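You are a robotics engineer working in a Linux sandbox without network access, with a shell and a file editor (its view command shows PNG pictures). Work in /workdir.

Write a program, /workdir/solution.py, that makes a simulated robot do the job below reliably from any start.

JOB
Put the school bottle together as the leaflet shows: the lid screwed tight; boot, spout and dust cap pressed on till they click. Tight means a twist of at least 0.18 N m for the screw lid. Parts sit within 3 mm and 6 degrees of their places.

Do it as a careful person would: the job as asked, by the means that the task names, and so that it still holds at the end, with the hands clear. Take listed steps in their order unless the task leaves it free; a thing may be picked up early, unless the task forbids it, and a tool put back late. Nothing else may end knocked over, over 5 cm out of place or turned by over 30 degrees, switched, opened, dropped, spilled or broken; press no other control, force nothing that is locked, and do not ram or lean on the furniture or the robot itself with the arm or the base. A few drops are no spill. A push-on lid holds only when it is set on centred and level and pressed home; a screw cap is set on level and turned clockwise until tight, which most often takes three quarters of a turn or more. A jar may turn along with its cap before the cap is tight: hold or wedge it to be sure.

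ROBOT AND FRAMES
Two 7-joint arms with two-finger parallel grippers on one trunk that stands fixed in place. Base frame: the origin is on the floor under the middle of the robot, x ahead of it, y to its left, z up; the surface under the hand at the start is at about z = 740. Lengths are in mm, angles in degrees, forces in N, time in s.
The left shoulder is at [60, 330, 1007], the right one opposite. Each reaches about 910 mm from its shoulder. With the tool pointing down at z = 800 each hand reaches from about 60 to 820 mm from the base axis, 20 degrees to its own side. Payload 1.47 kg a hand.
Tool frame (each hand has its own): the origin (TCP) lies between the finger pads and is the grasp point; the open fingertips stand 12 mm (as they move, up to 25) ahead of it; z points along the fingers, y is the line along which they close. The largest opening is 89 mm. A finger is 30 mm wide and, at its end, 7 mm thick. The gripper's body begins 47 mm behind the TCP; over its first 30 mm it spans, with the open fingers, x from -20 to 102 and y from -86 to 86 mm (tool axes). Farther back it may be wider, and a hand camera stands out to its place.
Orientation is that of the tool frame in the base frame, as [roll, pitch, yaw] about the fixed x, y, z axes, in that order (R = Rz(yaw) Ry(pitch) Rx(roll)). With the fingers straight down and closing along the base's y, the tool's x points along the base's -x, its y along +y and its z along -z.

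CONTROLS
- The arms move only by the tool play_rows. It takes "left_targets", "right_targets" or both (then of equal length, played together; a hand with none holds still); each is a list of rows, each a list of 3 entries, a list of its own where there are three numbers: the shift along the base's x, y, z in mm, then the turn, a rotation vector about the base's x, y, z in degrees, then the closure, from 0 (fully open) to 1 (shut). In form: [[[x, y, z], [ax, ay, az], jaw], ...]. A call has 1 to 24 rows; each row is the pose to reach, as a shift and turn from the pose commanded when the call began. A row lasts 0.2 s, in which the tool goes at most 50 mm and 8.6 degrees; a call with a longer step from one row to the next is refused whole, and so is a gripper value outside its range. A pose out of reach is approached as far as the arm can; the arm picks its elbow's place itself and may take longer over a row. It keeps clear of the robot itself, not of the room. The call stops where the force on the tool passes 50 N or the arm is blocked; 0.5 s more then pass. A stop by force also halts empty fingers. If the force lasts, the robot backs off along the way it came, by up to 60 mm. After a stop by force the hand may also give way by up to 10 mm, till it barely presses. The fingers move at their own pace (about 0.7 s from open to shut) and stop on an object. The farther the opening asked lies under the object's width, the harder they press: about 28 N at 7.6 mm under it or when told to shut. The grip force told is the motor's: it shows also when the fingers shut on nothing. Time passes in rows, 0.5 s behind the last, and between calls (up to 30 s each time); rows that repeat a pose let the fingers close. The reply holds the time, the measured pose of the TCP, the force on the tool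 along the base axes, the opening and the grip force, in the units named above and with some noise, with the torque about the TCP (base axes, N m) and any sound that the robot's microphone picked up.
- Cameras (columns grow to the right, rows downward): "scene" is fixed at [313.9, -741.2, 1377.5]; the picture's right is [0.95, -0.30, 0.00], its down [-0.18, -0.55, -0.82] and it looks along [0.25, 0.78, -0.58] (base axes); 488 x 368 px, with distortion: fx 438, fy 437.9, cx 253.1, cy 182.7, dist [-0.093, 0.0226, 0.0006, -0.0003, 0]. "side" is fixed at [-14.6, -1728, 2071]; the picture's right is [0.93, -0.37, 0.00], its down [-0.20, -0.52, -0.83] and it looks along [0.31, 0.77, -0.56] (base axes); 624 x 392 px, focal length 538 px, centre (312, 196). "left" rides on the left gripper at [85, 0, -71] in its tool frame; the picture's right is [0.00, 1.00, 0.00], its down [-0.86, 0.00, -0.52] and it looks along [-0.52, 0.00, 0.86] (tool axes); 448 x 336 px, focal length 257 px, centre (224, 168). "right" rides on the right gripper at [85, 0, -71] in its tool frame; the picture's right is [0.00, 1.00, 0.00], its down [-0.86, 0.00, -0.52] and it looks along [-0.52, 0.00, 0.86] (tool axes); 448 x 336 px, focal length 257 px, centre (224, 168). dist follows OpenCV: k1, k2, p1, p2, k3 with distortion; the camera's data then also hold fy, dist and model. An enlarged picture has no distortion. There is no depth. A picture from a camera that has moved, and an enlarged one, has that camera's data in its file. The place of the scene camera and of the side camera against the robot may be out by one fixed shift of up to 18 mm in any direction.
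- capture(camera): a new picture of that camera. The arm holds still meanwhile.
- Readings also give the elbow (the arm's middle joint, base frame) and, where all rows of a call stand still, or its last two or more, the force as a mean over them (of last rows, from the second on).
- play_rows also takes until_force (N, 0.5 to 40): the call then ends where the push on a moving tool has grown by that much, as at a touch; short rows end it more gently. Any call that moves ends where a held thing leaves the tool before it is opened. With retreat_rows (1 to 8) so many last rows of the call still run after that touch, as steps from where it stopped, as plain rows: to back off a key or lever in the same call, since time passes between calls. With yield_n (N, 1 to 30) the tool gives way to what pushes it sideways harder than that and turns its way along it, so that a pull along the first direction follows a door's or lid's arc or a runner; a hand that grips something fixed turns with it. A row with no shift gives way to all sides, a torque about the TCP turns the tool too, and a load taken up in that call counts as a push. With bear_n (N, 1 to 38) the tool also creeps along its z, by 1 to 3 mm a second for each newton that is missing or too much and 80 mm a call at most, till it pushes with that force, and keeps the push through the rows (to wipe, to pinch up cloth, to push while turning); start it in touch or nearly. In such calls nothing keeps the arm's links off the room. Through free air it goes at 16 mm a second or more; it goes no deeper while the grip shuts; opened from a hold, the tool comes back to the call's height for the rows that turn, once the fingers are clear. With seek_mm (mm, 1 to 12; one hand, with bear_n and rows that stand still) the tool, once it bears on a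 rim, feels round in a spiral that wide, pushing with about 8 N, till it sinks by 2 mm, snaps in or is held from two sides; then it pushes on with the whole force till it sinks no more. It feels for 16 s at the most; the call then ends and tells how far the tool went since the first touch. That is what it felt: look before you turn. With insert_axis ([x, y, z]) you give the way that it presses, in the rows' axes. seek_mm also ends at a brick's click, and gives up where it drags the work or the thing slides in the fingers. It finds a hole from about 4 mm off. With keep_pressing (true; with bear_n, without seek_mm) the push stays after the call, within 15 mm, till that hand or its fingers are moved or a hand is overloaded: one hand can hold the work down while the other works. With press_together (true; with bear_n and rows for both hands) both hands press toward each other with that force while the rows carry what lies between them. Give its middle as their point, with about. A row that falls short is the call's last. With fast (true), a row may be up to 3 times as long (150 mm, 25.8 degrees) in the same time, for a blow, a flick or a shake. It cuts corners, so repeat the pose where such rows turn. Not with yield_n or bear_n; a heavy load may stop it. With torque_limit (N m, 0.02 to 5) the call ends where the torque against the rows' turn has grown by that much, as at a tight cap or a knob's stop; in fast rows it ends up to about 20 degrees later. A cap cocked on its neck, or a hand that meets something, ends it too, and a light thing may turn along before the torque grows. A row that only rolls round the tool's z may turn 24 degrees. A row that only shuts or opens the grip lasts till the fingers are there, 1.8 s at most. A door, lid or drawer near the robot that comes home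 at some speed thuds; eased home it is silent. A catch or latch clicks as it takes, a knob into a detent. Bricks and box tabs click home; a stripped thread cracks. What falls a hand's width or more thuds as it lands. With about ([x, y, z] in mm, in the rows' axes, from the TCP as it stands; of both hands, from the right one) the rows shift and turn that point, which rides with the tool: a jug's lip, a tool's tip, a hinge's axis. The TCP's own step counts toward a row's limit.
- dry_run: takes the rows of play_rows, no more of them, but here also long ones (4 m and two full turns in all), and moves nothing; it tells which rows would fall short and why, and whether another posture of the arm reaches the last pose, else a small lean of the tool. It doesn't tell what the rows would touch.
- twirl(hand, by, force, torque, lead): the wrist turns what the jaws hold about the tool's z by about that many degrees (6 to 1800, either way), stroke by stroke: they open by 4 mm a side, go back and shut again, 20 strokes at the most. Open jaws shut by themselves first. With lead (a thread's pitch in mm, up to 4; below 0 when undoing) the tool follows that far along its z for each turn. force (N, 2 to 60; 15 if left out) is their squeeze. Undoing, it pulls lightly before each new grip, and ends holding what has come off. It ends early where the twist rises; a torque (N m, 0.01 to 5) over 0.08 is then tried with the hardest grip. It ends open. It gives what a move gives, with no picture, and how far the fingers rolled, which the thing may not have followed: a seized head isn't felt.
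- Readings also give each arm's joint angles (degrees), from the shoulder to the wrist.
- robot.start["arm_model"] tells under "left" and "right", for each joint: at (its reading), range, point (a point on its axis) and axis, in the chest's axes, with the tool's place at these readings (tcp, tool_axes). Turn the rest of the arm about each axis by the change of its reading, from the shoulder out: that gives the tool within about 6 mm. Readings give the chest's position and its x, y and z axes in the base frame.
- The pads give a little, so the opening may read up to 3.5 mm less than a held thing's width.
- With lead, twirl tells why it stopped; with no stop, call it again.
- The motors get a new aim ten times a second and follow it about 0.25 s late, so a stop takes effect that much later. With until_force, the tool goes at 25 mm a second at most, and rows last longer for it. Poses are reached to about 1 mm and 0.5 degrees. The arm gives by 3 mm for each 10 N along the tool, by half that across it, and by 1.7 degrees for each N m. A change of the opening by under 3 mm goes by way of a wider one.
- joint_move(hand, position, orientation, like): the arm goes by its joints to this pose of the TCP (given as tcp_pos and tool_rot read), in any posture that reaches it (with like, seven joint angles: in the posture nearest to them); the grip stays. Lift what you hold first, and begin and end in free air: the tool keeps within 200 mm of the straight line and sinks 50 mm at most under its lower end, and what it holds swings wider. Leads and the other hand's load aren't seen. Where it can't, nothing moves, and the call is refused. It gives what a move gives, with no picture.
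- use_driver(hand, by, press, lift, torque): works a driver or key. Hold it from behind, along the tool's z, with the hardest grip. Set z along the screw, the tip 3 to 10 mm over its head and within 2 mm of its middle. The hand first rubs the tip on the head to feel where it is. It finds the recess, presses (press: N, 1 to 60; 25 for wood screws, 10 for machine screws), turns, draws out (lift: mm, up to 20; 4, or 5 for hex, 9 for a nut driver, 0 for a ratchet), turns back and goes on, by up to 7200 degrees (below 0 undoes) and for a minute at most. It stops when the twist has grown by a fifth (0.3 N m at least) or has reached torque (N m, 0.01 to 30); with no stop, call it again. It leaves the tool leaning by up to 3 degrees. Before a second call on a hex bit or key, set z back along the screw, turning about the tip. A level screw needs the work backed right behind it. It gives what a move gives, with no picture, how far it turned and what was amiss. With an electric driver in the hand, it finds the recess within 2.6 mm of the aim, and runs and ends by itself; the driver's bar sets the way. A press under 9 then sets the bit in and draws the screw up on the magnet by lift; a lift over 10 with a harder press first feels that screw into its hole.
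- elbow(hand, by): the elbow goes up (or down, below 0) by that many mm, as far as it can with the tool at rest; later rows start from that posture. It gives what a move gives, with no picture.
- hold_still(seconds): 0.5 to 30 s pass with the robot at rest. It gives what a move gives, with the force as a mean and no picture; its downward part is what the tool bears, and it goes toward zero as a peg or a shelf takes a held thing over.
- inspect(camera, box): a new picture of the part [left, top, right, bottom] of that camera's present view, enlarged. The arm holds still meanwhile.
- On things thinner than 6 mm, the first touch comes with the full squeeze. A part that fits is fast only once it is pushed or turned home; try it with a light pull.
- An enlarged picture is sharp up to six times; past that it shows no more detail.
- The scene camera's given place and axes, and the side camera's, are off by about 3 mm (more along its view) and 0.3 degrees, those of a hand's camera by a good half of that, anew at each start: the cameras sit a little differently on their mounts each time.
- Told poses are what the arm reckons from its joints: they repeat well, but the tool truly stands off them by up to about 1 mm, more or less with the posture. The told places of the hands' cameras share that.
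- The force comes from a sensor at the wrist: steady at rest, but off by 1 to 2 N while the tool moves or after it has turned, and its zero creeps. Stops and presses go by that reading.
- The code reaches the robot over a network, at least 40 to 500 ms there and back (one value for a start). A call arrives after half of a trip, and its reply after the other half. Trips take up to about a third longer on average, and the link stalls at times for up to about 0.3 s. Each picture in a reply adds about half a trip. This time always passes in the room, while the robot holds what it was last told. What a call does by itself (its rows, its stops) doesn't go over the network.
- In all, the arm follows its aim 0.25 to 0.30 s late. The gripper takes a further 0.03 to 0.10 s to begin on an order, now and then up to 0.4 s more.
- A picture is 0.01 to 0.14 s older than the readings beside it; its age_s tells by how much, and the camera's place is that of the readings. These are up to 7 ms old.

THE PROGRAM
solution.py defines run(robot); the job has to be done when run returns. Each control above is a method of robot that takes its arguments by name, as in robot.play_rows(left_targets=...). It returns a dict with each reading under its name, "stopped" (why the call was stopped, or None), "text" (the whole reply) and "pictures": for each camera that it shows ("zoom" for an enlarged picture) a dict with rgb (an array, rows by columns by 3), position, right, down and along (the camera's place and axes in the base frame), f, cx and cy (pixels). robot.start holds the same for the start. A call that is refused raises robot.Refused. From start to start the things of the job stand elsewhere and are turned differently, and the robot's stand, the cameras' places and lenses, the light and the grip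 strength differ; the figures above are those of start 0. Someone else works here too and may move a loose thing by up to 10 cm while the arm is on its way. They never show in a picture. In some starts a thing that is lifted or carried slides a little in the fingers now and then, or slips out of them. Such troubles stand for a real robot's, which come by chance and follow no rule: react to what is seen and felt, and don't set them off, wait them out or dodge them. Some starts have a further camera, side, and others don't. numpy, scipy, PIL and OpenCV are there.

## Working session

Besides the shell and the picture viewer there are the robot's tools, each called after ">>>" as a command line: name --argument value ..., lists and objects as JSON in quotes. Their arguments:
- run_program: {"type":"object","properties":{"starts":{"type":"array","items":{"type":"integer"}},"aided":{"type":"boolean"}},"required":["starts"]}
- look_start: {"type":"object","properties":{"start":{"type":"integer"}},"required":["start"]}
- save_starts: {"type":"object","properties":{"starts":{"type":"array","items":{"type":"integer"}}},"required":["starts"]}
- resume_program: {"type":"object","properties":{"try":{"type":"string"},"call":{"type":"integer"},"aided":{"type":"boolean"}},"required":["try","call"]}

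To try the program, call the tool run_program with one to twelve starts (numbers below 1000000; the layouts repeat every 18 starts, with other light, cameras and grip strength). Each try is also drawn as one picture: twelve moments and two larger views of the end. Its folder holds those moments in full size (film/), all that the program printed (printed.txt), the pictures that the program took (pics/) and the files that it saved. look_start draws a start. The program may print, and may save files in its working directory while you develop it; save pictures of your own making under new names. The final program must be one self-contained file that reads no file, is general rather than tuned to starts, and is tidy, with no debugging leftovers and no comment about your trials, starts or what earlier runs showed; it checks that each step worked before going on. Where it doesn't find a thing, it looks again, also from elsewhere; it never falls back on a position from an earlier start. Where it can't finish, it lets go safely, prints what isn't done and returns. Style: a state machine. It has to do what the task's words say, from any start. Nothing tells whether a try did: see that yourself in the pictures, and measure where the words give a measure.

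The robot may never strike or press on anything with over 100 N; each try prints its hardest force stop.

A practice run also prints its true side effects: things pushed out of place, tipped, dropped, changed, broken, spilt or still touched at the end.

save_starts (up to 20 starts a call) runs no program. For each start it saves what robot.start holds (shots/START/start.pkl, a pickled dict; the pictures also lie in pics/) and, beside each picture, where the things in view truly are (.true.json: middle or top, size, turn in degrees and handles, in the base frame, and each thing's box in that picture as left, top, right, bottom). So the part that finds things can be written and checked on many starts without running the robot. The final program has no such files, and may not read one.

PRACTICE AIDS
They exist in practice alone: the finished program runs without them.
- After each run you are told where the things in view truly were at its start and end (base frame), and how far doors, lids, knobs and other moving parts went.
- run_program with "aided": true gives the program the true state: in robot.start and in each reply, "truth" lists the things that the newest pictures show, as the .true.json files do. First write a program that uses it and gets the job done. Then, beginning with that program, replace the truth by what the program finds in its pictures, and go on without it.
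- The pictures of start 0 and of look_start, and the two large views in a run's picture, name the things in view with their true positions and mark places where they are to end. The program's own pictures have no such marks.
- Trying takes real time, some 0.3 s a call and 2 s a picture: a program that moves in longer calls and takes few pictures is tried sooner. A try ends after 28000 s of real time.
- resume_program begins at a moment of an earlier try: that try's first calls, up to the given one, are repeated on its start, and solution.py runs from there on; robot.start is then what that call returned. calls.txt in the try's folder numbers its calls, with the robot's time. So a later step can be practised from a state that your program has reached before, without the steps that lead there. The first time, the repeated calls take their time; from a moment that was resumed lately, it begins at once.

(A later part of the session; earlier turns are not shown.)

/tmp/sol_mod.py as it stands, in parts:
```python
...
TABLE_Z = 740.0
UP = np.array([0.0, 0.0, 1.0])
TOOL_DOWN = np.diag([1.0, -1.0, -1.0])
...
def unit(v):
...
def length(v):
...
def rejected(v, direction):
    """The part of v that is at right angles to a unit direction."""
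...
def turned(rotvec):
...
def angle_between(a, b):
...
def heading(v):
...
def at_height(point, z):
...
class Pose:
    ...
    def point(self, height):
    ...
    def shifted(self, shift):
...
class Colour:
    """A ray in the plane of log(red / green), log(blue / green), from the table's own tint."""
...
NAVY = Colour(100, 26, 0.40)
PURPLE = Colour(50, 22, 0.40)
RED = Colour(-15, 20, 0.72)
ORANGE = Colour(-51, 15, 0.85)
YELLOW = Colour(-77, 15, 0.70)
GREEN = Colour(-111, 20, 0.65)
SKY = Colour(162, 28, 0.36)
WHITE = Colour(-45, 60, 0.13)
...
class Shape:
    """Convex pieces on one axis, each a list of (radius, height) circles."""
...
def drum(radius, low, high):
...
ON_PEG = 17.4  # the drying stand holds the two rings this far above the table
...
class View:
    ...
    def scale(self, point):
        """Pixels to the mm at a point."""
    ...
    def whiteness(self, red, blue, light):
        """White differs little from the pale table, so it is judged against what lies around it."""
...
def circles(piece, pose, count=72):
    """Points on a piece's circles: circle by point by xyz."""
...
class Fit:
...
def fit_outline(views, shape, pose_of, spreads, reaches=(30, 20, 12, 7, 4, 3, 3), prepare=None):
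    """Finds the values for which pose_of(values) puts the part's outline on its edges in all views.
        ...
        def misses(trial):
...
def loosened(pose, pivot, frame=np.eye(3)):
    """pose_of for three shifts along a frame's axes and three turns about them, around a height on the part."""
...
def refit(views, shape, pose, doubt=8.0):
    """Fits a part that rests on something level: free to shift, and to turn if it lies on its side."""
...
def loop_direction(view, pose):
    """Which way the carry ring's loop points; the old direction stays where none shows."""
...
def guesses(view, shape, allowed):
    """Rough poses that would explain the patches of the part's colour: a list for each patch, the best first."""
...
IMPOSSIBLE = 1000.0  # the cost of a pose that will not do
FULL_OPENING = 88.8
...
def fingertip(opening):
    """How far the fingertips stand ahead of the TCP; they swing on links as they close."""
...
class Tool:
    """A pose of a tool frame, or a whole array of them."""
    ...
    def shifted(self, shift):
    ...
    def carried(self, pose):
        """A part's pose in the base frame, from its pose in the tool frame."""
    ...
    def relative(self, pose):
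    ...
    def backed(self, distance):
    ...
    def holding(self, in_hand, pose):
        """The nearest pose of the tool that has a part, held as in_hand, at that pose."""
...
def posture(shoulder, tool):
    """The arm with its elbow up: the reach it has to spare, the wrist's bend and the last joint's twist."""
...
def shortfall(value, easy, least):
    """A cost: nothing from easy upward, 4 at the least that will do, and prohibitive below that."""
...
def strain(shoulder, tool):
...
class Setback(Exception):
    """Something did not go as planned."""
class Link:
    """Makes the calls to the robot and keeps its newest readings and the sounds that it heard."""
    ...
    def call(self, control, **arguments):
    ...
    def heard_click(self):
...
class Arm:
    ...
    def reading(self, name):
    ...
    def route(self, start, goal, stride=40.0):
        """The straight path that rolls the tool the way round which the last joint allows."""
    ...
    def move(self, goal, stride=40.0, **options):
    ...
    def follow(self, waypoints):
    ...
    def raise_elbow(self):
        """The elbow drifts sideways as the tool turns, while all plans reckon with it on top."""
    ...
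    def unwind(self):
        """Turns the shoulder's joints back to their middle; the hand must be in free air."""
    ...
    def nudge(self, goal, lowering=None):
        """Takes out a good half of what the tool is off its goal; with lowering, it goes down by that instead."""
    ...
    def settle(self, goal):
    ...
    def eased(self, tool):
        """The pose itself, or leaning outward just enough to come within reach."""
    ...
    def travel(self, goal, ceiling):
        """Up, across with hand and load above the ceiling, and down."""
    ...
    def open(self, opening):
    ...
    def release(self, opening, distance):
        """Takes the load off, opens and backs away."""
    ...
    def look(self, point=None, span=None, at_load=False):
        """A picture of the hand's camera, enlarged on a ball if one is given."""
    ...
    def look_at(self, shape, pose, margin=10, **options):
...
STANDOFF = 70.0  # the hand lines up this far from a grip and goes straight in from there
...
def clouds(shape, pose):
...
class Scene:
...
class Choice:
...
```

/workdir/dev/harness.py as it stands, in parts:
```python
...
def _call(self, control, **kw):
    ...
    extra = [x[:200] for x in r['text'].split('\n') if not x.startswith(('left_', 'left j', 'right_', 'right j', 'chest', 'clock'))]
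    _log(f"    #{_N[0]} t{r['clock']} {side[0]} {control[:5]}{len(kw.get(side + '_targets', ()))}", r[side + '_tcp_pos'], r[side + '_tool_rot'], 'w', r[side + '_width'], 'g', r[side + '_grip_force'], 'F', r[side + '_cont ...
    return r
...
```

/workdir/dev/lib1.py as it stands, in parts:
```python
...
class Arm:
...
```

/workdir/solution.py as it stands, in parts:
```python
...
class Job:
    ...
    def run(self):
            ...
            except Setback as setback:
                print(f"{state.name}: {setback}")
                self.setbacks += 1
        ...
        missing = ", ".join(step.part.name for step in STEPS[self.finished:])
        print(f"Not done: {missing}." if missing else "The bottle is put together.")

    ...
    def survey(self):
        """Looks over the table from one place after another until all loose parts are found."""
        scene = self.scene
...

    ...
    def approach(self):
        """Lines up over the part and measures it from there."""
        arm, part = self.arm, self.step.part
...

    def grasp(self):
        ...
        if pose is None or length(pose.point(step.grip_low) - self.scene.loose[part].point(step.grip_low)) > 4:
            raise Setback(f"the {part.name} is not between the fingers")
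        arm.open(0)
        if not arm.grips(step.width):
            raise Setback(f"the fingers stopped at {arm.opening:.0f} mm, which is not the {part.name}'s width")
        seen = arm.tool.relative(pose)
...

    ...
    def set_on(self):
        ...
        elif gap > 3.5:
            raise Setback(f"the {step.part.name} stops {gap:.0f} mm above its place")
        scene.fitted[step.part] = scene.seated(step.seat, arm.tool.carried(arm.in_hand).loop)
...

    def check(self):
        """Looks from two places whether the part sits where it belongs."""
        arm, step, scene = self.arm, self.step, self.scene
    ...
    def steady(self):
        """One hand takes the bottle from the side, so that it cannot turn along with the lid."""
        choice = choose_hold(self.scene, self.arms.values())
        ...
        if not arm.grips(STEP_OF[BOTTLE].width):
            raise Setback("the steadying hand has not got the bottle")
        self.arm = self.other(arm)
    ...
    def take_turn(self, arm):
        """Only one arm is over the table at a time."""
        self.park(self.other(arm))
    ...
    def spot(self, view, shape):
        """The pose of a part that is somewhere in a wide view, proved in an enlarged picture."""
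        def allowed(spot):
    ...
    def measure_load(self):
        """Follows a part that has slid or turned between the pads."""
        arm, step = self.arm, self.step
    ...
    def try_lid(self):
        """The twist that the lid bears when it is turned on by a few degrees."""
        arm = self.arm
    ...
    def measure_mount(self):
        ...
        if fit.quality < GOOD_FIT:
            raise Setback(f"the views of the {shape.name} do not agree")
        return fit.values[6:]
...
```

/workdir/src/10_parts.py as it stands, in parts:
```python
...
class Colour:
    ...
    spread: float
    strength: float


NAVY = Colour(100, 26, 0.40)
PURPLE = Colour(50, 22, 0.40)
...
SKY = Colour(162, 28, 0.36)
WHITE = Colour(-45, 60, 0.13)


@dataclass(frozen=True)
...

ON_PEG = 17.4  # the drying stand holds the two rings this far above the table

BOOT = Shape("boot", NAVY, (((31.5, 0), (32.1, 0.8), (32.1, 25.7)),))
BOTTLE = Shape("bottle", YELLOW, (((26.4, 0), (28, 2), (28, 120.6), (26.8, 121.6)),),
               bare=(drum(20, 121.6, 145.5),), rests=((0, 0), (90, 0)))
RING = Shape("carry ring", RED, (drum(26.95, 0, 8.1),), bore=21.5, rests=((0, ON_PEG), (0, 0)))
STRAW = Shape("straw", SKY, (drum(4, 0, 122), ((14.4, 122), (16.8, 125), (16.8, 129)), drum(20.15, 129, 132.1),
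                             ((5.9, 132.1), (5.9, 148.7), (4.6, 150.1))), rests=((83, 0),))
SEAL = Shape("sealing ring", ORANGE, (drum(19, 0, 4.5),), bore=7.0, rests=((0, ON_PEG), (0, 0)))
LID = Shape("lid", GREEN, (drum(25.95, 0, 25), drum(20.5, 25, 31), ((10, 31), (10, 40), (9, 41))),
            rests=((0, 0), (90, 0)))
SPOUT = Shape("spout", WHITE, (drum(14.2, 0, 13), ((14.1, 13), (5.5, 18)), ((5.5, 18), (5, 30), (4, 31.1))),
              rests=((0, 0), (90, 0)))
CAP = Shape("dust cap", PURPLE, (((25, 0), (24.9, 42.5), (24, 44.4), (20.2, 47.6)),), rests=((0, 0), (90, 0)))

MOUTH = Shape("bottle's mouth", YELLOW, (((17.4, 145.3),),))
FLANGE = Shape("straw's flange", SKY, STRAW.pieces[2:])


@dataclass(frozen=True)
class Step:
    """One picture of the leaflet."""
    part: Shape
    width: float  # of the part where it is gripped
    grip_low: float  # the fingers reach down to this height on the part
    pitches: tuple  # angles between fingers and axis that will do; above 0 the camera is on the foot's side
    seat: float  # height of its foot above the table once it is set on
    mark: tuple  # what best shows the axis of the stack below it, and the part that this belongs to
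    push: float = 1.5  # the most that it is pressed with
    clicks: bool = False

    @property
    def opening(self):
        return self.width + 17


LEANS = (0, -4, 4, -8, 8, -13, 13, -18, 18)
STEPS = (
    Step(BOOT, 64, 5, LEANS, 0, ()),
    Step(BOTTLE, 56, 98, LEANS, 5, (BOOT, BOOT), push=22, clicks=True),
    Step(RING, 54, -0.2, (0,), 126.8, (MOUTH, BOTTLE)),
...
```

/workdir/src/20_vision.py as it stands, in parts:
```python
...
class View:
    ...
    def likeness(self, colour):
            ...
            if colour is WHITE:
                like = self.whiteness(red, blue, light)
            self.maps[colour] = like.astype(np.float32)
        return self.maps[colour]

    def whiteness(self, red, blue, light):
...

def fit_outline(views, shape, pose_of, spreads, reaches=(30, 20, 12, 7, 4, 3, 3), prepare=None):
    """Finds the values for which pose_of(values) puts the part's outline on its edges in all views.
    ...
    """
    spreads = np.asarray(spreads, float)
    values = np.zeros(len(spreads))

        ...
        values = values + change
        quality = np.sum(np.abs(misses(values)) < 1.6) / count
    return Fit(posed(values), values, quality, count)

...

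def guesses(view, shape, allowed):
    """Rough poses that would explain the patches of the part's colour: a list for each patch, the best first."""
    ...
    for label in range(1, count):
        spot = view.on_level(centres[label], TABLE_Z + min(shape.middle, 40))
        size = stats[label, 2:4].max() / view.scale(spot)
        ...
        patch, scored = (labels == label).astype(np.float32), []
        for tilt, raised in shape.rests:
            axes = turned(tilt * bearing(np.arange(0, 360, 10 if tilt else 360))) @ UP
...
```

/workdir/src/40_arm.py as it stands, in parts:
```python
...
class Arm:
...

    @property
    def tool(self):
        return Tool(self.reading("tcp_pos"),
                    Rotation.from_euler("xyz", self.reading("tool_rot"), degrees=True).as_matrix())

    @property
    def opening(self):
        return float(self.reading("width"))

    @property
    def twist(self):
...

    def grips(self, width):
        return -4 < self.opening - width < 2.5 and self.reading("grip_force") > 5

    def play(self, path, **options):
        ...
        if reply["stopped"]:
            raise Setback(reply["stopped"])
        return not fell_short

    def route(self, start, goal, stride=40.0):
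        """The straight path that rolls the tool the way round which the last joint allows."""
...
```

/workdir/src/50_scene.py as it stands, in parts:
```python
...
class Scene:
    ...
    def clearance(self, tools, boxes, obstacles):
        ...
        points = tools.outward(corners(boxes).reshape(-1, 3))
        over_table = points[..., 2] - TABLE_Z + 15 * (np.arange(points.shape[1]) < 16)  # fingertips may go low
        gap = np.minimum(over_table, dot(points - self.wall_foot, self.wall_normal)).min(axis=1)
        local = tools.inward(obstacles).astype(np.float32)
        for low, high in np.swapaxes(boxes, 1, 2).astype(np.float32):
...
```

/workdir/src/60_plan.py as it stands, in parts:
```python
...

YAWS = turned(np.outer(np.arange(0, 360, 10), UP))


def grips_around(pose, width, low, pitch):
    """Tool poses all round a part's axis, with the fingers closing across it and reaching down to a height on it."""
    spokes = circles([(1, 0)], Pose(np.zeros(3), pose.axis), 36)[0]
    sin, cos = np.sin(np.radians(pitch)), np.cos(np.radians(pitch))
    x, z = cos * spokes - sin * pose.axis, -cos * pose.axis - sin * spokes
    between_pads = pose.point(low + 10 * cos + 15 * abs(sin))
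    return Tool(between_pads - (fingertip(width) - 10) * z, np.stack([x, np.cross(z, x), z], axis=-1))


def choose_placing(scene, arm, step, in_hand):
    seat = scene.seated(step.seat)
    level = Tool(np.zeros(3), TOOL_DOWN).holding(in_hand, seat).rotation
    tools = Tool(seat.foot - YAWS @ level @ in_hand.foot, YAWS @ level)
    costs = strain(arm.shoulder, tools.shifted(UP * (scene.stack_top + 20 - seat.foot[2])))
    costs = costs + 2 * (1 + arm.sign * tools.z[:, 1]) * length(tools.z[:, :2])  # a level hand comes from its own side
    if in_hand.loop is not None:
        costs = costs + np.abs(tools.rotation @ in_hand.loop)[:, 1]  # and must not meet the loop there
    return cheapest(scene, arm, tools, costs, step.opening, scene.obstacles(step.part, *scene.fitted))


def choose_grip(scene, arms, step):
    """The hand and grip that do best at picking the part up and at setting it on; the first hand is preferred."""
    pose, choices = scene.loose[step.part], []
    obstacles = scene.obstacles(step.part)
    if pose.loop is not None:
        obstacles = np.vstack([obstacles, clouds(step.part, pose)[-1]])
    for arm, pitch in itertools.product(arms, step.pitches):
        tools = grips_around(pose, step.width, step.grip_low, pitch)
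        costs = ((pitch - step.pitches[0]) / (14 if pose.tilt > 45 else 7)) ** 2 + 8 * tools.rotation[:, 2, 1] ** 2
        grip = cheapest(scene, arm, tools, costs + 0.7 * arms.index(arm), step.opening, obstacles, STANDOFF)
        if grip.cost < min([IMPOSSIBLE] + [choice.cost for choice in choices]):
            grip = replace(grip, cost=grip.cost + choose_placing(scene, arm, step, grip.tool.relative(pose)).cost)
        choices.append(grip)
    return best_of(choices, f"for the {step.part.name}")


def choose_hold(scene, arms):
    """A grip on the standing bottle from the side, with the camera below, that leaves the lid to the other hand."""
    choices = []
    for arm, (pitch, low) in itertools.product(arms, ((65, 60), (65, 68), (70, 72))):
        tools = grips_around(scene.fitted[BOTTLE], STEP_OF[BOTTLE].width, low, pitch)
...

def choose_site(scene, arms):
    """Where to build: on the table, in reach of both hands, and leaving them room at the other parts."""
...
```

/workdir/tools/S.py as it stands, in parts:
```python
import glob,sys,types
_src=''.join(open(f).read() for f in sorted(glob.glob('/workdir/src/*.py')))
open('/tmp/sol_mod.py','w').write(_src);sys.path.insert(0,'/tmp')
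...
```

View /workdir/view/a.png

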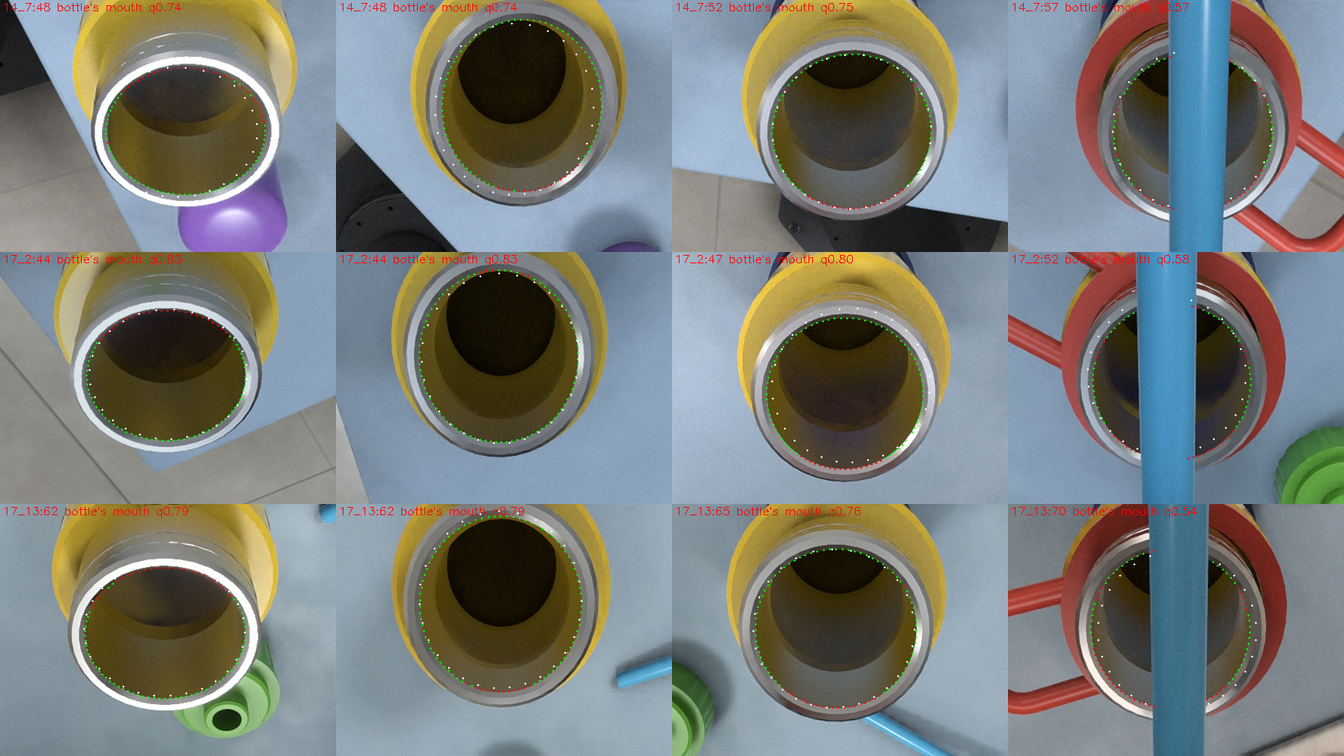

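```bash
cd /workdir && cat > tools/ed.py <<'EOF'
def sub(path, old, new):
    path='/workdir/src/'+{'H':'00_head','P':'10_parts','V':'20_vision','N':'30_hand','A':'40_arm','S':'50_scene','L':'60_plan','J':'70_job'}[path]+'.py' if len(path)==1 else path
    s=open(path).read()
    assert s.count(old)==1, (path, s.count(old), old)
    open(path,'w').write(s.replace(old,new))
def between(path, a, b, new):
    path='/workdir/src/'+{'H':'00_head','P':'10_parts','V':'20_vision','N':'30_hand','A':'40_arm','S':'50_scene','L':'60_plan','J':'70_job'}[path]+'.py'
    s=open(path).read()
    assert s.count(a)==1,(s.count(a),a)
    i=s.index(a); j=len(s) if b is None else s.index(b,i+1)
    open(path,'w').write(s[:i]+new+s[j:])
EOF
cd tools && python3 - <<'EOF'
from ed import *
# ---- parts
sub('P','''    strength: float

''','''    strength: float
    or_dark: bool = False

''')
sub('P','''WHITE = Colour(-45, 60, 0.13)
''','''WHITE = Colour(-45, 60, 0.13)
HOLLOW = replace(YELLOW, or_dark=True)
''')
between('P','ON_PEG = 17.4',None,'''ON_PEG = 17.4  # the drying stand holds the two rings this far above the table


def tilts(*angles):
    return tuple((angle, 0) for angle in angles)


BOOT = Shape("boot", NAVY, (((31.5, 0), (32.1, 0.8), (32.1, 25.7)),), rests=tilts(0, 90))
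BOTTLE = Shape("bottle", YELLOW, (((26.4, 0), (28, 2), (28, 120.6), (26.8, 121.6)),),
               bare=(drum(20, 121.6, 145.5),), rests=tilts(0, 90))
RING = Shape("carry ring", RED, (drum(26.95, 0, 8.1),), bore=21.5, rests=((0, ON_PEG), (0, 0)))
STRAW = Shape("straw", SKY, (drum(4, 0, 122), ((14.4, 122), (16.8, 125), (16.8, 129)), drum(20.15, 129, 132.1),
                             ((5.9, 132.1), (5.9, 148.7), (4.6, 150.1))), rests=tilts(83))
SEAL = Shape("sealing ring", ORANGE, (drum(19, 0, 4.5),), bore=7.0, rests=((0, ON_PEG), (0, 0)))
LID = Shape("lid", GREEN, (drum(25.95, 0, 25), drum(20.5, 25, 31), ((10, 31), (10, 40), (9, 41))),
            rests=tilts(0, 90, 137, 180))
SPOUT = Shape("spout", WHITE, (drum(14.2, 0, 13), ((14.1, 13), (5.5, 18)), ((5.5, 18), (5, 30), (4, 31.1))),
              rests=tilts(0, 90, 118))
CAP = Shape("dust cap", PURPLE, (((25, 0), (24.9, 42.5), (24, 44.4), (20.2, 47.6)),), rests=tilts(0, 90, 180))

MOUTH = Shape("bottle's mouth", HOLLOW, (((17.4, 145.3),),))
FLANGE = Shape("straw's flange", SKY, STRAW.pieces[2:])
SEEN_FROM_ABOVE = {BOTTLE: MOUTH, STRAW: FLANGE}


@dataclass(frozen=True)
class Step:
    """One picture of the leaflet."""
    part: Shape
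    width: float  # of the part where it is gripped
    grip_low: float  # the fingers reach down to this height on the part
    pitches: tuple  # angles between fingers and axis, the best first; above 0 the camera is on the foot's side
    seat: float  # height of its foot above the table once it is set on
    onto: Shape = None  # the part of the stack that it is lined up with
    push: float = 1.5  # the most that it is pressed with
    clicks: bool = False

    @property
    def opening(self):
        return self.width + 17


ANY_PITCH = (0,) + tuple(sign * angle for angle in (4, 8, 13, 18, 30, 45, 60, 75, 90, 135) for sign in (-1, 1))
STEPS = (
    Step(BOOT, 64, 5, ANY_PITCH, 0),
    Step(BOTTLE, 56, 98, ANY_PITCH, 5, BOOT, push=22, clicks=True),
    Step(RING, 54, -0.2, (0,), 126.8, BOTTLE),
    Step(STRAW, 11.8, 134.2, (83, 90, 72, 60), 21.5, BOTTLE),
    Step(SEAL, 38, -0.2, (0,), 153.8, STRAW),
    Step(LID, 52, 6, ANY_PITCH, 143, SEAL, push=4.5),
    Step(SPOUT, 28.4, 2.5, ANY_PITCH, 168.7, LID, push=30, clicks=True),
    Step(CAP, 50, 16, ANY_PITCH, 162.7, LID, push=30, clicks=True),
)
STEP_OF = {step.part: step for step in STEPS}
LID_TIGHT_SEAT = 137.5
THREAD_PITCH = 4.0
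TIGHTENING_TORQUE, PROOF_TORQUE = 0.40, 0.26
''')
# ---- vision
sub('V','''                like = self.whiteness(red, blue, light)
''','''                like = self.whiteness(red, blue, light)
            if colour.or_dark:
                like = np.maximum(like, np.clip((-0.45 - light) / 0.55, 0, 1))
''')
sub('V','''def fit_outline(views, shape, pose_of, spreads, reaches=(30, 20, 12, 7, 4, 3, 3), prepare=None):''','''def fit_outline(views, shape, pose_of, spreads, prepare=None):''')
sub('V','''    spreads = np.asarray(spreads, float)
    values''','''    near = close_in(views, shape, pose_of, np.array(spreads, float), prepare, (9, 6, 4, 3, 3))
    if near.quality > 0.8:
        return near
    wide = close_in(views, shape, pose_of, np.array(spreads, float), prepare, (30, 20, 12, 7, 4, 3, 3))
    return best_fit([near, wide])


def best_fit(fits):
    return max(fits, key=lambda fit: fit.quality)


def close_in(views, shape, pose_of, spreads, prepare, reaches):
    """Matches outline and edges anew for each reach, in pixels, and takes a robust least-squares step."""
    values''')
sub('V','''        quality = np.sum(np.abs(misses(values)) < 1.6) / count
''','''        slack = max(1.6, 0.3 * views[0].scale(pose.point(shape.middle)))
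        quality = np.sum(np.abs(misses(values)) < slack) / count
''')
sub('V','''def guesses(view, shape, allowed):''','''def guesses(view, shape, rests, allowed):''')
sub('V','''TABLE_Z + min(shape.middle, 40))''','''TABLE_Z + rests[0][1] + min(shape.middle, 40))''')
sub('V','''in shape.rests:''','''in rests:''')
# ---- arm
sub('A','''    def grips(self, width):
''','''    @property
    def push(self):
        return self.reading("contact_force")[2]

    @property
    def has_load(self):
        return self.held is not None and self.opening > 3

    def grips(self, width):
''')
sub('A','''            raise Setback(reply["stopped"])
''','''            raise Setback(reply["stopped"])
        if self.held and not self.has_load:
            raise Setback(f"the {self.held.name} has slipped out")
''')
# ---- scene
sub('S','''        over_table = points[..., 2] - TABLE_Z + 15 * (np.arange(points.shape[1]) < 16)  # fingertips may go low
''','''        over_table = points[..., 2] - TABLE_Z
        over_table[:, :16] = 30 * (over_table[:, :16] + 1.2)  # the fingertips may come right down to it
''')
# ---- plan
between('L','def grips_around(','def choose_hold(','''def grips_around(pose, width, low, pitch):
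    """Tool poses all round a part's axis, with the fingers closing across it and reaching down to a height on it."""
    spokes = circles([(1, 0)], Pose(np.zeros(3), pose.axis), 36)[0]
    sin, cos = np.sin(np.radians(pitch)), np.cos(np.radians(pitch))
    x, z = cos * spokes - sin * pose.axis, -cos * pose.axis - sin * spokes
    between_pads = pose.point(low + 10 * max(cos, 0) + 15 * abs(sin))
    return Tool(between_pads - (fingertip(width) - 10) * z, np.stack([x, np.cross(z, x), z], axis=-1))


def placings(shape, in_hand, pose):
    """Tool poses that have the held part at a pose, turned all round the vertical through its middle."""
    tool, middle = Tool(np.zeros(3), TOOL_DOWN).holding(in_hand, pose), pose.point(shape.middle)
    return Tool(middle + YAWS @ (tool.position - middle), YAWS @ tool.rotation)


def choose_placing(scene, arm, step, in_hand):
    tools = placings(step.part, in_hand, scene.seated(step.seat))
    costs = strain(arm.shoulder, tools.shifted(UP * (scene.stack_top + 20 - TABLE_Z - step.seat)))
    costs = costs + 2 * (1 + arm.sign * tools.z[:, 1]) * length(tools.z[:, :2])  # a level hand comes from its own side
    if in_hand.loop is not None:
        costs = costs + np.abs(tools.rotation @ in_hand.loop)[:, 1]  # and must not meet the loop there
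    return cheapest(scene, arm, tools, costs, step.opening, scene.obstacles(step.part, *scene.fitted))


def choose_resting(scene, arm, spot):
    """How to put the held part down on a spot: upright if the hand can, else on its side."""
    part, choices = arm.held, []
    for (tilt, _), sign in itertools.product(part.rests[:2], (-1, 1)):
        tools = placings(part, arm.in_hand, part.resting(spot, turned([0, sign * tilt, 0]) @ UP))
        choices.append(cheapest(scene, arm, tools, tilt / 6, STEP_OF[part].opening, scene.obstacles(), STANDOFF))
    return best_of(choices, f"to put the {part.name} down")


def choose_grip(scene, arms, step):
    """The hand and grip that do best at picking the part up and at setting it on; the first hand is preferred."""
    pose, choices = scene.loose[step.part], [Choice(IMPOSSIBLE, None, None)]
    obstacles = scene.obstacles(step.part)
    if pose.loop is not None:
        obstacles = np.vstack([obstacles, clouds(step.part, pose)[-1]])
    for pitch, arm in itertools.product(step.pitches, arms):
        cost = 8 * np.log1p(((pitch - step.pitches[0]) / (40 if step.part is STRAW else 20)) ** 2) + 0.7 * arms.index(arm)
        if cost < min(choice.cost for choice in choices):
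            tools = grips_around(pose, step.width, step.grip_low, pitch)
            grip = cheapest(scene, arm, tools, cost + 8 * tools.rotation[:, 2, 1] ** 2, step.opening, obstacles, STANDOFF)
            placing = choose_placing(scene, arm, step, grip.tool.relative(pose))
            choices.append(replace(grip, cost=grip.cost + min(placing.cost, NEW_GRIP_COST)))
    return best_of(choices, f"for the {step.part.name}")


''')
sub('L','''YAWS = turned(np.outer(np.arange(0, 360, 10), UP))
''','''YAWS = turned(np.outer(np.arange(0, 360, 10), UP))
NEW_GRIP_COST = 40.0  # of putting a part down and taking it anew
''')
between('L','def choose_site(',None,'''def choose_site(scene, arms, part):
    """Where to stand a part: well inside the table, in reach of both hands, and leaving them room at the others."""
    spots = MAP[24:80:2, 56:130:2].reshape(-1, 3)
    costs = np.full(len(spots), 3.0)
    if part in scene.loose and scene.loose[part].tilt < 2:
        spots, costs = np.vstack([spots, at_height(scene.loose[part].foot, TABLE_Z)]), np.append(costs, 0)
    costs += shortfall(scene.table_margin(spots), 120, 38) + (spots[:, 1] / 200) ** 2
    for arm in arms:
        costs += shortfall(posture(arm.shoulder, Tool(spots + 260 * UP, TOOL_DOWN))[0], 70, 12)
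    nearest = length(spots[:, None, :2] - scene.obstacles(part)[:, :2]).min(axis=1, initial=1000)
    costs += shortfall(nearest - part.span, 35, 5)
    for shape, pose in {**scene.loose, **dict(list(scene.fitted.items())[:1])}.items():
        if shape is not part:
            room = 150 if shape is STRAW else 130
            costs += shortfall(length(spots[:, :2] - pose.point(STEP_OF[shape].grip_low)[:2]), room, room - 42)
    return spots[np.argmin(costs)]


''')
EOF
cd .. && cat > src/70_job.py <<'EOF'
# ---------------------------------------------------------------- the job

class State(Enum):
    SURVEY = auto()
    CALIBRATE = auto()
    PLAN = auto()
    APPROACH = auto()
    GRASP = auto()
    CARRY = auto()
    SET_ON = auto()
    CHECK = auto()
    STEADY = auto()
    SCREW = auto()
    PUT_DOWN = auto()
    RECOVER = auto()
    FIND_STACK = auto()
    GIVE_UP = auto()
    FINISH = auto()
    END = auto()


# Where the hands look from: x, y, and the heading of the tool's x, which the camera looks away from.
STATIONS = (("left", 520, 230, 90), ("right", 520, -270, -90), ("right", 420, -140, -150), ("right", 600, -150, -40),
            ("right", 520, -230, 90), ("right", 480, -480, 90), ("left", 420, 110, 150), ("left", 600, 150, 40),
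            ("left", 520, 190, -90), ("left", 480, 440, -90))
STATION_HEIGHT = 1100.0
GOOD_FIT = 0.55
SNAG_PUSH = 7.0  # a part that needs more than this on the way to its place has jammed
MOST_ATTEMPTS = 20  # plans and recoveries at one step


class Job:
    def __init__(self, robot):
        self.link = Link(robot)
        self.arms = {side: Arm(self.link, side) for side in ("left", "right")}
        self.arm = self.arms["left"]  # the arm at work
        self.holder = None  # the arm that steadies the bottle
        self.scene = Scene()
        self.grip = None  # where the tool takes the part
        self.placing = None  # where the tool is when the part sits
        self.lid_tight = False
        self.finished = 0  # steps that are done and checked
        self.attempts = 0
        self.jams = 0  # with the present grip

    def run(self):
        state = State.SURVEY
        while state is not State.END:
            if state in (State.PLAN, State.RECOVER):
                self.attempts += 1
                state = state if self.attempts <= MOST_ATTEMPTS else State.GIVE_UP
            try:
                state = getattr(self, state.name.lower())()
            except Setback as setback:
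                print(f"{state.name}: {setback}")
                state = {State.GIVE_UP: State.FINISH, State.FINISH: State.END}.get(state, State.RECOVER)
        missing = ", ".join(step.part.name for step in STEPS[self.finished:])
        print(f"Not done: {missing}." if missing else "The bottle is put together.")

    @property
    def step(self):
        return STEPS[self.finished]

    # ------------------------------------------------------------ finding the parts

    def survey(self):
        """Looks over the table from one place after another until all loose parts are found."""
        scene, missing = self.scene, [step.part for step in STEPS[self.finished:]]
        for number, (side, x, y, yaw) in enumerate(STATIONS):
            if number >= 2 and not missing:
                break
            arm = self.take_turn(self.arms[side])
            arm.open(FULL_OPENING)
            arm.travel(arm.eased(Tool(np.array([x, y, STATION_HEIGHT]), turned(yaw * UP) @ TOOL_DOWN)), scene.ceiling)
            view = arm.look()
            scene.note_table(view)
            for shape in list(missing):
                pose = self.spot(view, shape, shape.rests, beyond_edge=70 if number < 4 else 400)
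                if pose:
                    scene.note_part(shape, pose)
                    missing.remove(shape)
        for shape in missing:
            scene.loose.pop(shape, None)
        if self.step.part in missing:
            self.attempts += MOST_ATTEMPTS // 2
            raise Setback(f"the {self.step.part.name} is nowhere to be seen")
        return State.PLAN if all(arm.calibrated for arm in self.arms.values()) else State.CALIBRATE

    def spot(self, view, shape, rests, beyond_edge=70):
        """The pose of a part that is somewhere in a wide view, proved in an enlarged picture."""
        def allowed(spot):
            return length((spot - view.position)[:2]) < 520 and self.scene.could_be_at(shape, spot, beyond_edge)

        for poses in guesses(view, shape, rests, allowed)[:3]:
            close = self.arm.look_at(shape, poses[0], margin=20)
            fit = best_fit(refit([close], shape, pose) for pose in poses)
            if fit.quality > GOOD_FIT:
                return fit.pose
        return None

    def measure(self, shape, expected, doubt=8.0, least=GOOD_FIT):
        fit = refit([self.arm.look_at(shape, expected)], shape, expected, doubt)
        if fit.quality < least:
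            raise Setback(f"the {shape.name} is not seen where it was")
        return fit.pose

    def calibrate(self):
        for arm in (self.arm, self.other(self.arm)):
            if not arm.calibrated:
                self.take_turn(arm)
                arm.mount, arm.calibrated = self.measure_mount(), True
        return State.SURVEY

    def measure_mount(self):
        """How the camera sits on the hand, from views of one part from all sides."""
        arm, scene = self.arm, self.scene
        first = 115 if arm.twist > 0 else -115
        stances = ((170, 40, first), (80, 10, first), (80, 10, 0), (80, 10, -first), (215, -20, -first))
        tours = [(shape, [choose_vantage(scene, arm, pose.point(shape.middle), *stance) for stance in stances])
                 for shape, pose in scene.loose.items() if shape in (BOOT, SEAL, LID, CAP)]
        tours.sort(key=lambda tour: sum(choice.cost for choice in tour[1]))
        shape, tour = tours[self.attempts % len(tours)]
        views = []
        for choice in tour:
            self.go(best_of([choice], f"to look at the {shape.name}").tool)
            views.append(arm.look_at(shape, scene.loose[shape]))

        def remount(values):
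            for view in views:
                view.remount(values[6:])

        spreads = (8, 8, 0.3, 0.05, 0.05, 0.05) + (2, 2, 3, 0.2, 0.2, 0.3)
        fit = fit_outline(views, shape, loosened(scene.loose[shape], 0), spreads, prepare=remount)
        if fit.quality < 0.75:
            raise Setback(f"the views of the {shape.name} do not agree")
        return fit.values[6:]

    # ------------------------------------------------------------ picking a part up

    def plan(self):
        scene, part = self.scene, self.step.part
        if part not in scene.loose or not all(arm.calibrated for arm in self.arms.values()):
            return State.SURVEY
        if part is BOOT:
            scene.site = choose_site(scene, self.arms.values(), BOOT)
            if length(scene.site - scene.loose[BOOT].foot) < 3:
                scene.fitted[BOOT] = scene.loose.pop(BOOT)
                return self.advance()
        choice = choose_grip(scene, [self.arm, self.other(self.arm)], self.step)
        self.take_turn(choice.arm)
        self.grip = choice.tool
        return State.APPROACH

    def approach(self):
        """Lines up over the part and measures it from there."""
        self.arm.open(self.step.opening)
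        self.arm.travel(self.arm.eased(self.grip.backed(STANDOFF)), self.scene.ceiling)
        return State.GRASP if self.aim_grip(doubt=8) < 8 else State.PLAN

    def aim_grip(self, doubt):
        """Moves the planned grip to where the part is now seen, and tells how far that is."""
        part, old = self.step.part, self.grip
        expected = self.scene.loose[part]
        pose = self.measure(part, expected, doubt)
        self.scene.note_part(part, pose)
        self.grip = old.holding(old.relative(expected), pose)
        return length(self.grip.position - old.position)

    def grasp(self):
        arm, step, scene, part = self.arm, self.step, self.scene, self.step.part
        near = self.grip.shifted(2.5 * (scene.loose[part].axis + UP))
        arm.move(near.backed(STANDOFF - 12))
        arm.move(near, stride=5, until_force=8)
        if self.aim_grip(doubt=3) > 8:
            raise Setback(f"the {part.name} is not between the fingers")
        arm.move(self.grip)
        arm.settle(self.grip)
        arm.open(0)
        if not arm.grips(step.width):
            raise Setback(f"the fingers stopped at {arm.opening:.0f} mm, which is not the {part.name}'s width")
        seen = arm.tool.relative(scene.loose.pop(part))
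        arm.held, arm.in_hand = part, replace(seen, foot=seen.foot * [1, 0, 1], axis=unit(seen.axis * [1, 0, 1]))
        self.jams = 0
        arm.move(arm.aim.shifted(26 * UP), stride=6)
        return State.CARRY

    # ------------------------------------------------------------ fitting it

    def carry(self):
        """Brings the part beside the top of the stack, and measures the stack from there."""
        arm, step, scene = self.arm, self.step, self.scene
        choice = choose_placing(scene, arm, step, arm.in_hand)
        if choice.cost >= NEW_GRIP_COST:
            return State.PUT_DOWN
        self.placing = choice.tool
        if step.onto:
            if angle_between(self.placing.z, -UP) < 25:
                beside = self.over_stack().shifted(-50 * unit(rejected(self.placing.x, UP)))
            else:
                beside = self.vantage(110 - min(step.part.span, 35), 45)
            arm.follow(scene.low_route(arm, arm.eased(beside)))
            mark = SEEN_FROM_ABOVE.get(step.onto, step.onto)
            scene.move_site(self.measure(mark, scene.fitted[step.onto]).point(mark.middle))
        return State.SET_ON

    def set_on(self):
        arm, step, scene = self.arm, self.step, self.scene
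        arm.follow(scene.low_route(arm, self.over_stack()))
        self.measure_load()
        arm.move(self.over_stack(6))
        arm.settle(self.over_stack(6))
        unloaded = arm.push
        gap = self.lower(self.placing, step.push)
        if step.clicks and not self.link.heard_click():
            self.prove_by_pull(unloaded)
        elif gap > 3.5 and not step.clicks:
            raise Setback(f"the {step.part.name} stops {gap:.0f} mm above its place")
        arm.release(step.opening, STANDOFF)
        return State.CHECK

    def over_stack(self, gap=22):
        """The tool's pose that has the part's foot that far above the stack."""
        self.placing = self.placing.holding(self.arm.in_hand, self.scene.seated(self.step.seat))
        return self.placing.shifted(UP * (self.scene.stack_top + gap - TABLE_Z - self.step.seat))

    def measure_load(self):
        """Follows a part that has slid or turned between the pads."""
        arm, part, tool = self.arm, self.step.part, self.arm.tool
        expected = tool.carried(arm.in_hand)
        pose_of = loosened(expected, self.step.grip_low + 5, tool.rotation)
        fit = fit_outline([arm.look_at(part, expected, at_load=True)], part, pose_of, (3, 0.5, 3, 0.5, 3, 0.5))
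        if fit.quality > GOOD_FIT and np.any(np.abs(fit.values[[0, 2, 4]]) > (1.2, 2.0, 2.5)):
            arm.in_hand = tool.relative(fit.pose)

    def lower(self, goal, push):
        """Goes down in small steps until the load is felt to sit or heard to click; tells how far above the goal."""
        arm = self.arm
        start, unloaded = arm.tool.position[2], arm.push
        for _ in range(80):
            gap = arm.tool.position[2] - goal.position[2]
            if self.link.heard_click() or arm.push - unloaded > (push if gap < 3.5 + push / 12 else SNAG_PUSH):
                return gap
            if gap < -8:
                break
            entering = arm.tool.position[2] > start - 14
            arm.nudge(goal, lowering=2.0 if entering else np.clip(gap - 14, 1.5, 15))
        raise Setback(f"nothing is felt under the {arm.held.name}")

    def prove_by_pull(self, unloaded):
        """Where no click was heard: a part that is fast brings the bottle's weight along."""
        arm, pressed = self.arm, self.arm.tool
        arm.move(pressed.shifted(5 * UP), stride=2)
        if self.step.part is BOTTLE or arm.push > unloaded - 1.3:
            raise Setback(f"the {self.step.part.name} has not clicked")
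        arm.move(pressed, stride=2)
        self.link.sounds += "click"

    def check(self):
        """Looks from two places whether the part sits where it belongs."""
        arm, step, scene, part = self.arm, self.step, self.scene, self.step.part
        shape = SEEN_FROM_ABOVE.get(part, part)
        expected = scene.seated(LID_TIGHT_SEAT if part is LID and self.lid_tight else step.seat)
        views = []
        for aside in (0, 70):
            self.go(self.vantage(max(expected.foot[2] + part.height - scene.stack_top, 0) + 55, aside))
            views.append(arm.look_at(shape, expected, margin=14))
        fit = fit_outline(views, shape, loosened(expected, shape.middle), (4, 4, 4, 4, 4, 0.01))
        if fit.quality < 0.7:
            fit = best_fit([fit, fit_askew(views, shape, expected, scene.stack_top)])
        if fit.quality < GOOD_FIT:
            return State.FIND_STACK
        pose = replace(fit.pose, loop=loop_direction(views[-1], fit.pose)) if part is RING else fit.pose
        off = pose.point(shape.middle) - expected.point(shape.middle)
        in_place = abs(off[2]) < 2.5 and length(off) < 8 and pose.tilt < 5.5
        if not (self.link.heard_click() if step.clicks else in_place):
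            print(f"CHECK: the {part.name} is loose, {off[2]:.1f} mm above its place and tilted by {pose.tilt:.0f}")
            scene.note_part(part, pose)
            return State.PLAN
        scene.move_site(pose.point(shape.middle))
        scene.fitted[part] = scene.seated(expected.foot[2] - TABLE_Z, pose.loop)
        return State.STEADY if part is LID and not self.lid_tight else self.advance()

    def advance(self):
        self.finished += 1
        self.attempts, self.link.sounds = 0, ""
        return State.PLAN if self.finished < len(STEPS) else State.FINISH

    # ------------------------------------------------------------ screwing the lid

    def steady(self):
        """One hand takes the bottle from the side, so that it cannot turn along with the lid."""
        choice = choose_hold(self.scene, self.arms.values())
        arm = self.take_turn(choice.arm)
        arm.open(FULL_OPENING)
        arm.travel(choice.tool.backed(1.5 * STANDOFF), self.scene.ceiling)
        if length(self.measure(BOTTLE, self.scene.fitted[BOTTLE], least=0.3).foot - self.scene.fitted[BOTTLE].foot) > 8:
            raise Setback("the bottle is not seen where it was")
        self.holder = arm
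        arm.move(choice.tool, stride=5, until_force=8)
        arm.settle(choice.tool)
        arm.open(0)
        if not arm.grips(STEP_OF[BOTTLE].width):
            raise Setback("the steadying hand has not got the bottle")
        self.arm = self.other(arm)
        return State.SCREW

    def screw(self):
        arm, scene, step = self.arm, self.scene, self.step
        tools = grips_around(scene.fitted[LID], step.width, step.grip_low, 0)
        grip = cheapest(scene, arm, tools, 0.0, step.opening, scene.obstacles(*scene.fitted), twist=60).tool
        arm.open(step.opening)
        arm.travel(arm.eased(grip.backed(STANDOFF)), scene.ceiling + 40)
        pose = self.measure(LID, scene.fitted[LID])
        grip = grip.shifted(at_height(pose.foot - scene.site, 0))
        scene.move_site(pose.foot)
        arm.move(grip.backed(45))
        arm.move(grip, stride=5, until_force=8)
        arm.settle(grip)
        for _ in range(3):
            if self.link.call("twirl", hand=arm.side, by=720, torque=TIGHTENING_TORQUE, lead=THREAD_PITCH)["stopped"]:
                break
        arm.aim = arm.tool
        torque = self.try_lid()
        if torque < PROOF_TORQUE:
            raise Setback(f"the lid bears only {torque:.2f} N m")
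        print(f"The lid bears {torque:.2f} N m.")
        self.lid_tight = True
        arm.release(step.opening, STANDOFF)
        self.let_bottle_go()
        del scene.fitted[LID]
        return State.CHECK

    def try_lid(self):
        """The twist that the lid bears when it is turned on by a few degrees."""
        arm = self.arm
        unloaded, torque = arm.reading("ft_torque")[2], 0.0
        arm.open(0)
        for _ in range(8):
            if torque > PROOF_TORQUE or not arm.grips(STEP_OF[LID].width):
                break
            arm.move(Tool(arm.aim.position, turned(-0.7 * UP) @ arm.aim.rotation))
            torque = arm.reading("ft_torque")[2] - unloaded
        return torque

    def let_bottle_go(self):
        holder = self.holder
        self.park(self.other(holder))
        self.arm, self.holder = holder, None
        holder.release(FULL_OPENING, 1.5 * STANDOFF)

    # ------------------------------------------------------------ when something has gone wrong

    def recover(self):
        """Gets the hands clear, with the part if they still have it."""
        arm, scene, part = self.arm, self.scene, self.step.part
        arm.aim = arm.tool
        if arm.has_load:
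            self.jams += 1
            arm.follow(scene.low_route(arm, arm.aim)[:1])
            self.measure_load()
            return State.FIND_STACK
        arm.release(max(arm.opening, self.step.opening), STANDOFF if arm.tool.position[2] < scene.ceiling + 60 else 0)
        if self.holder:
            self.let_bottle_go()
        scene.fitted.pop(part, None)
        return State.CHECK if scene.fitted and part not in scene.loose else State.FIND_STACK

    def find_stack(self):
        """Finds the stack again; the part in work may be on it, in the hand or lying about."""
        arm, scene, step = self.arm, self.scene, self.step
        if scene.fitted:
            old = scene.site
            scene.move_site(self.search_stack())
            if not arm.held and step.part not in scene.loose and length(scene.site - old) > 5:
                return State.CHECK
        if arm.held:
            return State.CARRY if self.jams < 3 else State.PUT_DOWN
        return State.SURVEY

    def search_stack(self):
        steps = STEPS[:self.finished + (not self.arm.held)]
        for distance, aside in ((110, -70), (130, 40), (170, -110)):
            self.go(self.vantage(distance, aside))
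            view = self.arm.look()
            for step in reversed(steps):
                fitted = self.scene.fitted.get(step.part)
                pose = self.spot(view, step.part, ((0, fitted.foot[2] - TABLE_Z if fitted else step.seat),))
                if pose:
                    return pose.foot
        raise Setback("the parts that are put together are not seen standing")

    def put_down(self):
        """Lays the held part on a free spot, from where it can be taken anew."""
        arm, scene, step = self.arm, self.scene, self.step
        resting = choose_resting(scene, arm, choose_site(scene, self.arms.values(), step.part)).tool
        arm.follow(scene.low_route(arm, resting.shifted(20 * UP)))
        self.lower(resting, 1.5)
        scene.note_part(step.part, resting.carried(arm.in_hand))
        arm.release(step.opening, STANDOFF)
        return State.PLAN

    def give_up(self):
        if self.arm.has_load:
            self.put_down()
        else:
            self.recover()
        return State.FINISH

    def finish(self):
        for arm in (self.arm, self.other(self.arm)):
            self.park(arm)
        return State.END

    # ------------------------------------------------------------ getting about

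    def other(self, arm):
        return self.arms["right" if arm.side == "left" else "left"]

    def park(self, arm):
        place = np.array([300.0, 470.0 * arm.sign, 1080.0])
        if length(arm.tool.position - place) > 60:
            yaw = heading(place - arm.shoulder) + np.clip(arm.twist, -100, 100)
            arm.travel(Tool(place, turned(yaw * UP) @ TOOL_DOWN), self.scene.ceiling)
        if arm.wound_up:
            arm.unwind()

    def take_turn(self, arm):
        """Only one arm is over the table at a time."""
        self.park(self.other(arm))
        if arm.wound_up:
            self.park(arm)
        self.arm = arm
        return arm

    def vantage(self, distance, aside):
        top = at_height(self.scene.site, self.scene.stack_top)
        return best_of([choose_vantage(self.scene, self.arm, top, distance, aside)], "to look at the stack").tool

    def go(self, goal):
        """Moves the hand: straight where that is short and clear, else over the top."""
        arm = self.arm
        path = arm.route(arm.tool, goal, stride=15)
        if length(goal.position - arm.tool.position) < 170 \
                and self.scene.clearance(path, arm.boxes, self.scene.obstacles()).min() > 12:
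            arm.move(goal)
            arm.raise_elbow()
        else:
            arm.travel(goal, self.scene.ceiling)


def run(robot):
    Job(robot).run()
EOF
cat > tools/t6.py <<'EOF'
from F import *
import os
for d in sorted(glob.glob('/workdir/runs/01[47]_*')):
    run=os.path.basename(d);n=len(pickle.load(open(d+'/fits.pkl','rb')));out=[]
    for i in range(n):
        if run in __import__('F')._C and __import__('F')._C[run][i][1]!="bottle's mouth":continue
        views,sh,p0,p1,sp,q,t=load(run,i)
        if sh is not MOUTH:continue
        f=fit_outline(views,sh,loosened(p0,sh.middle),sp)
        print(run,i,'q %.2f -> %.2f'%(q,f.quality),f.pose.point(sh.middle)-p1.point(sh.middle),'%.1f'%f.pose.tilt)
EOF
cd tools && python3 t6.py
```

```text
014_start7 48 q 0.74 -> 0.93 [ 0.02  0.02 -0.69] 1.6
014_start7 52 q 0.75 -> 0.72 [0.08 0.02 0.01] 0.0
014_start7 57 q 0.57 -> 0.78 [ 0.02 -0.02 -0.  ] 0.0
017_start13 62 q 0.79 -> 0.89 [ 0.04 -0.01 -0.29] 1.4
017_start13 65 q 0.76 -> 0.69 [ 0. -0.  0.] 0.0
017_start13 70 q 0.54 -> 0.48 [0.32 1.02 0.03] 0.0
017_start2 44 q 0.83 -> 0.93 [ 0.05 -0.02 -0.35] 1.4
017_start2 47 q 0.80 -> 0.71 [0.18 0.12 0.04] 0.0
017_start2 52 q 0.58 -> 0.94 [-0.    0.02 -0.  ] 0.0
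017_start3 44 q 0.63 -> 0.75 [ 0.03 -0.   -0.27] 2.3
017_start3 47 q 0.71 -> 0.79 [ 0.28 -0.02 -0.02] 0.0
017_start3 65 q 0.28 -> 0.85 [ 0.11  0.18 -0.08] 0.0
017_start3 76 q 0.33 -> 0.88 [ 0.05 -0.12 -0.08] 0.0
017_start3 87 q 0.36 -> 0.90 [ 0.02 -0.1  -0.09] 0.0
```

```bash
cd /workdir/tools && python3 - <<'EOF'
from ed import *
sub('V','like = np.maximum(like, np.clip((-0.45 - light) / 0.55, 0, 1))','like = 0.7 * like - 1.5 * np.minimum(light, -0.1)')
EOF
python3 t6.py; python3 F.py -l 17_13:70,65 17_3:44
```

```text
014_start7 48 q 0.74 -> 0.91 [ 0.08 -0.04 -0.86] 1.3
014_start7 52 q 0.75 -> 0.95 [ 0.02  0.01 -0.04] 0.0
014_start7 57 q 0.57 -> 0.90 [ 0.01 -0.01 -0.01] 0.0
017_start13 62 q 0.79 -> 0.92 [ 0.01 -0.02 -0.32] 1.7
017_start13 65 q 0.76 -> 0.99 [-0.01  0.    0.04] 0.0
017_start13 70 q 0.54 -> 0.84 [ 0.03  0.04 -0.04] 0.0
017_start2 44 q 0.83 -> 0.88 [ 0.06 -0.01 -0.38] 1.5
017_start2 47 q 0.80 -> 0.99 [ 0.03  0.02 -0.08] 0.0
017_start2 52 q 0.58 -> 0.94 [-0.    0.01 -0.  ] 0.0
017_start3 44 q 0.63 -> 0.75 [ 0.32  0.49 -1.25] 1.8
017_start3 47 q 0.71 -> 0.99 [ 0.04  0.   -0.1 ] 0.0
017_start3 65 q 0.28 -> 0.90 [ 0.07  0.09 -0.1 ] 0.0
017_start3 76 q 0.33 -> 0.90 [ 0.05 -0.11 -0.08] 0.0
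017_start3 87 q 0.36 -> 0.88 [ 0.02 -0.1  -0.08] 0.0
```

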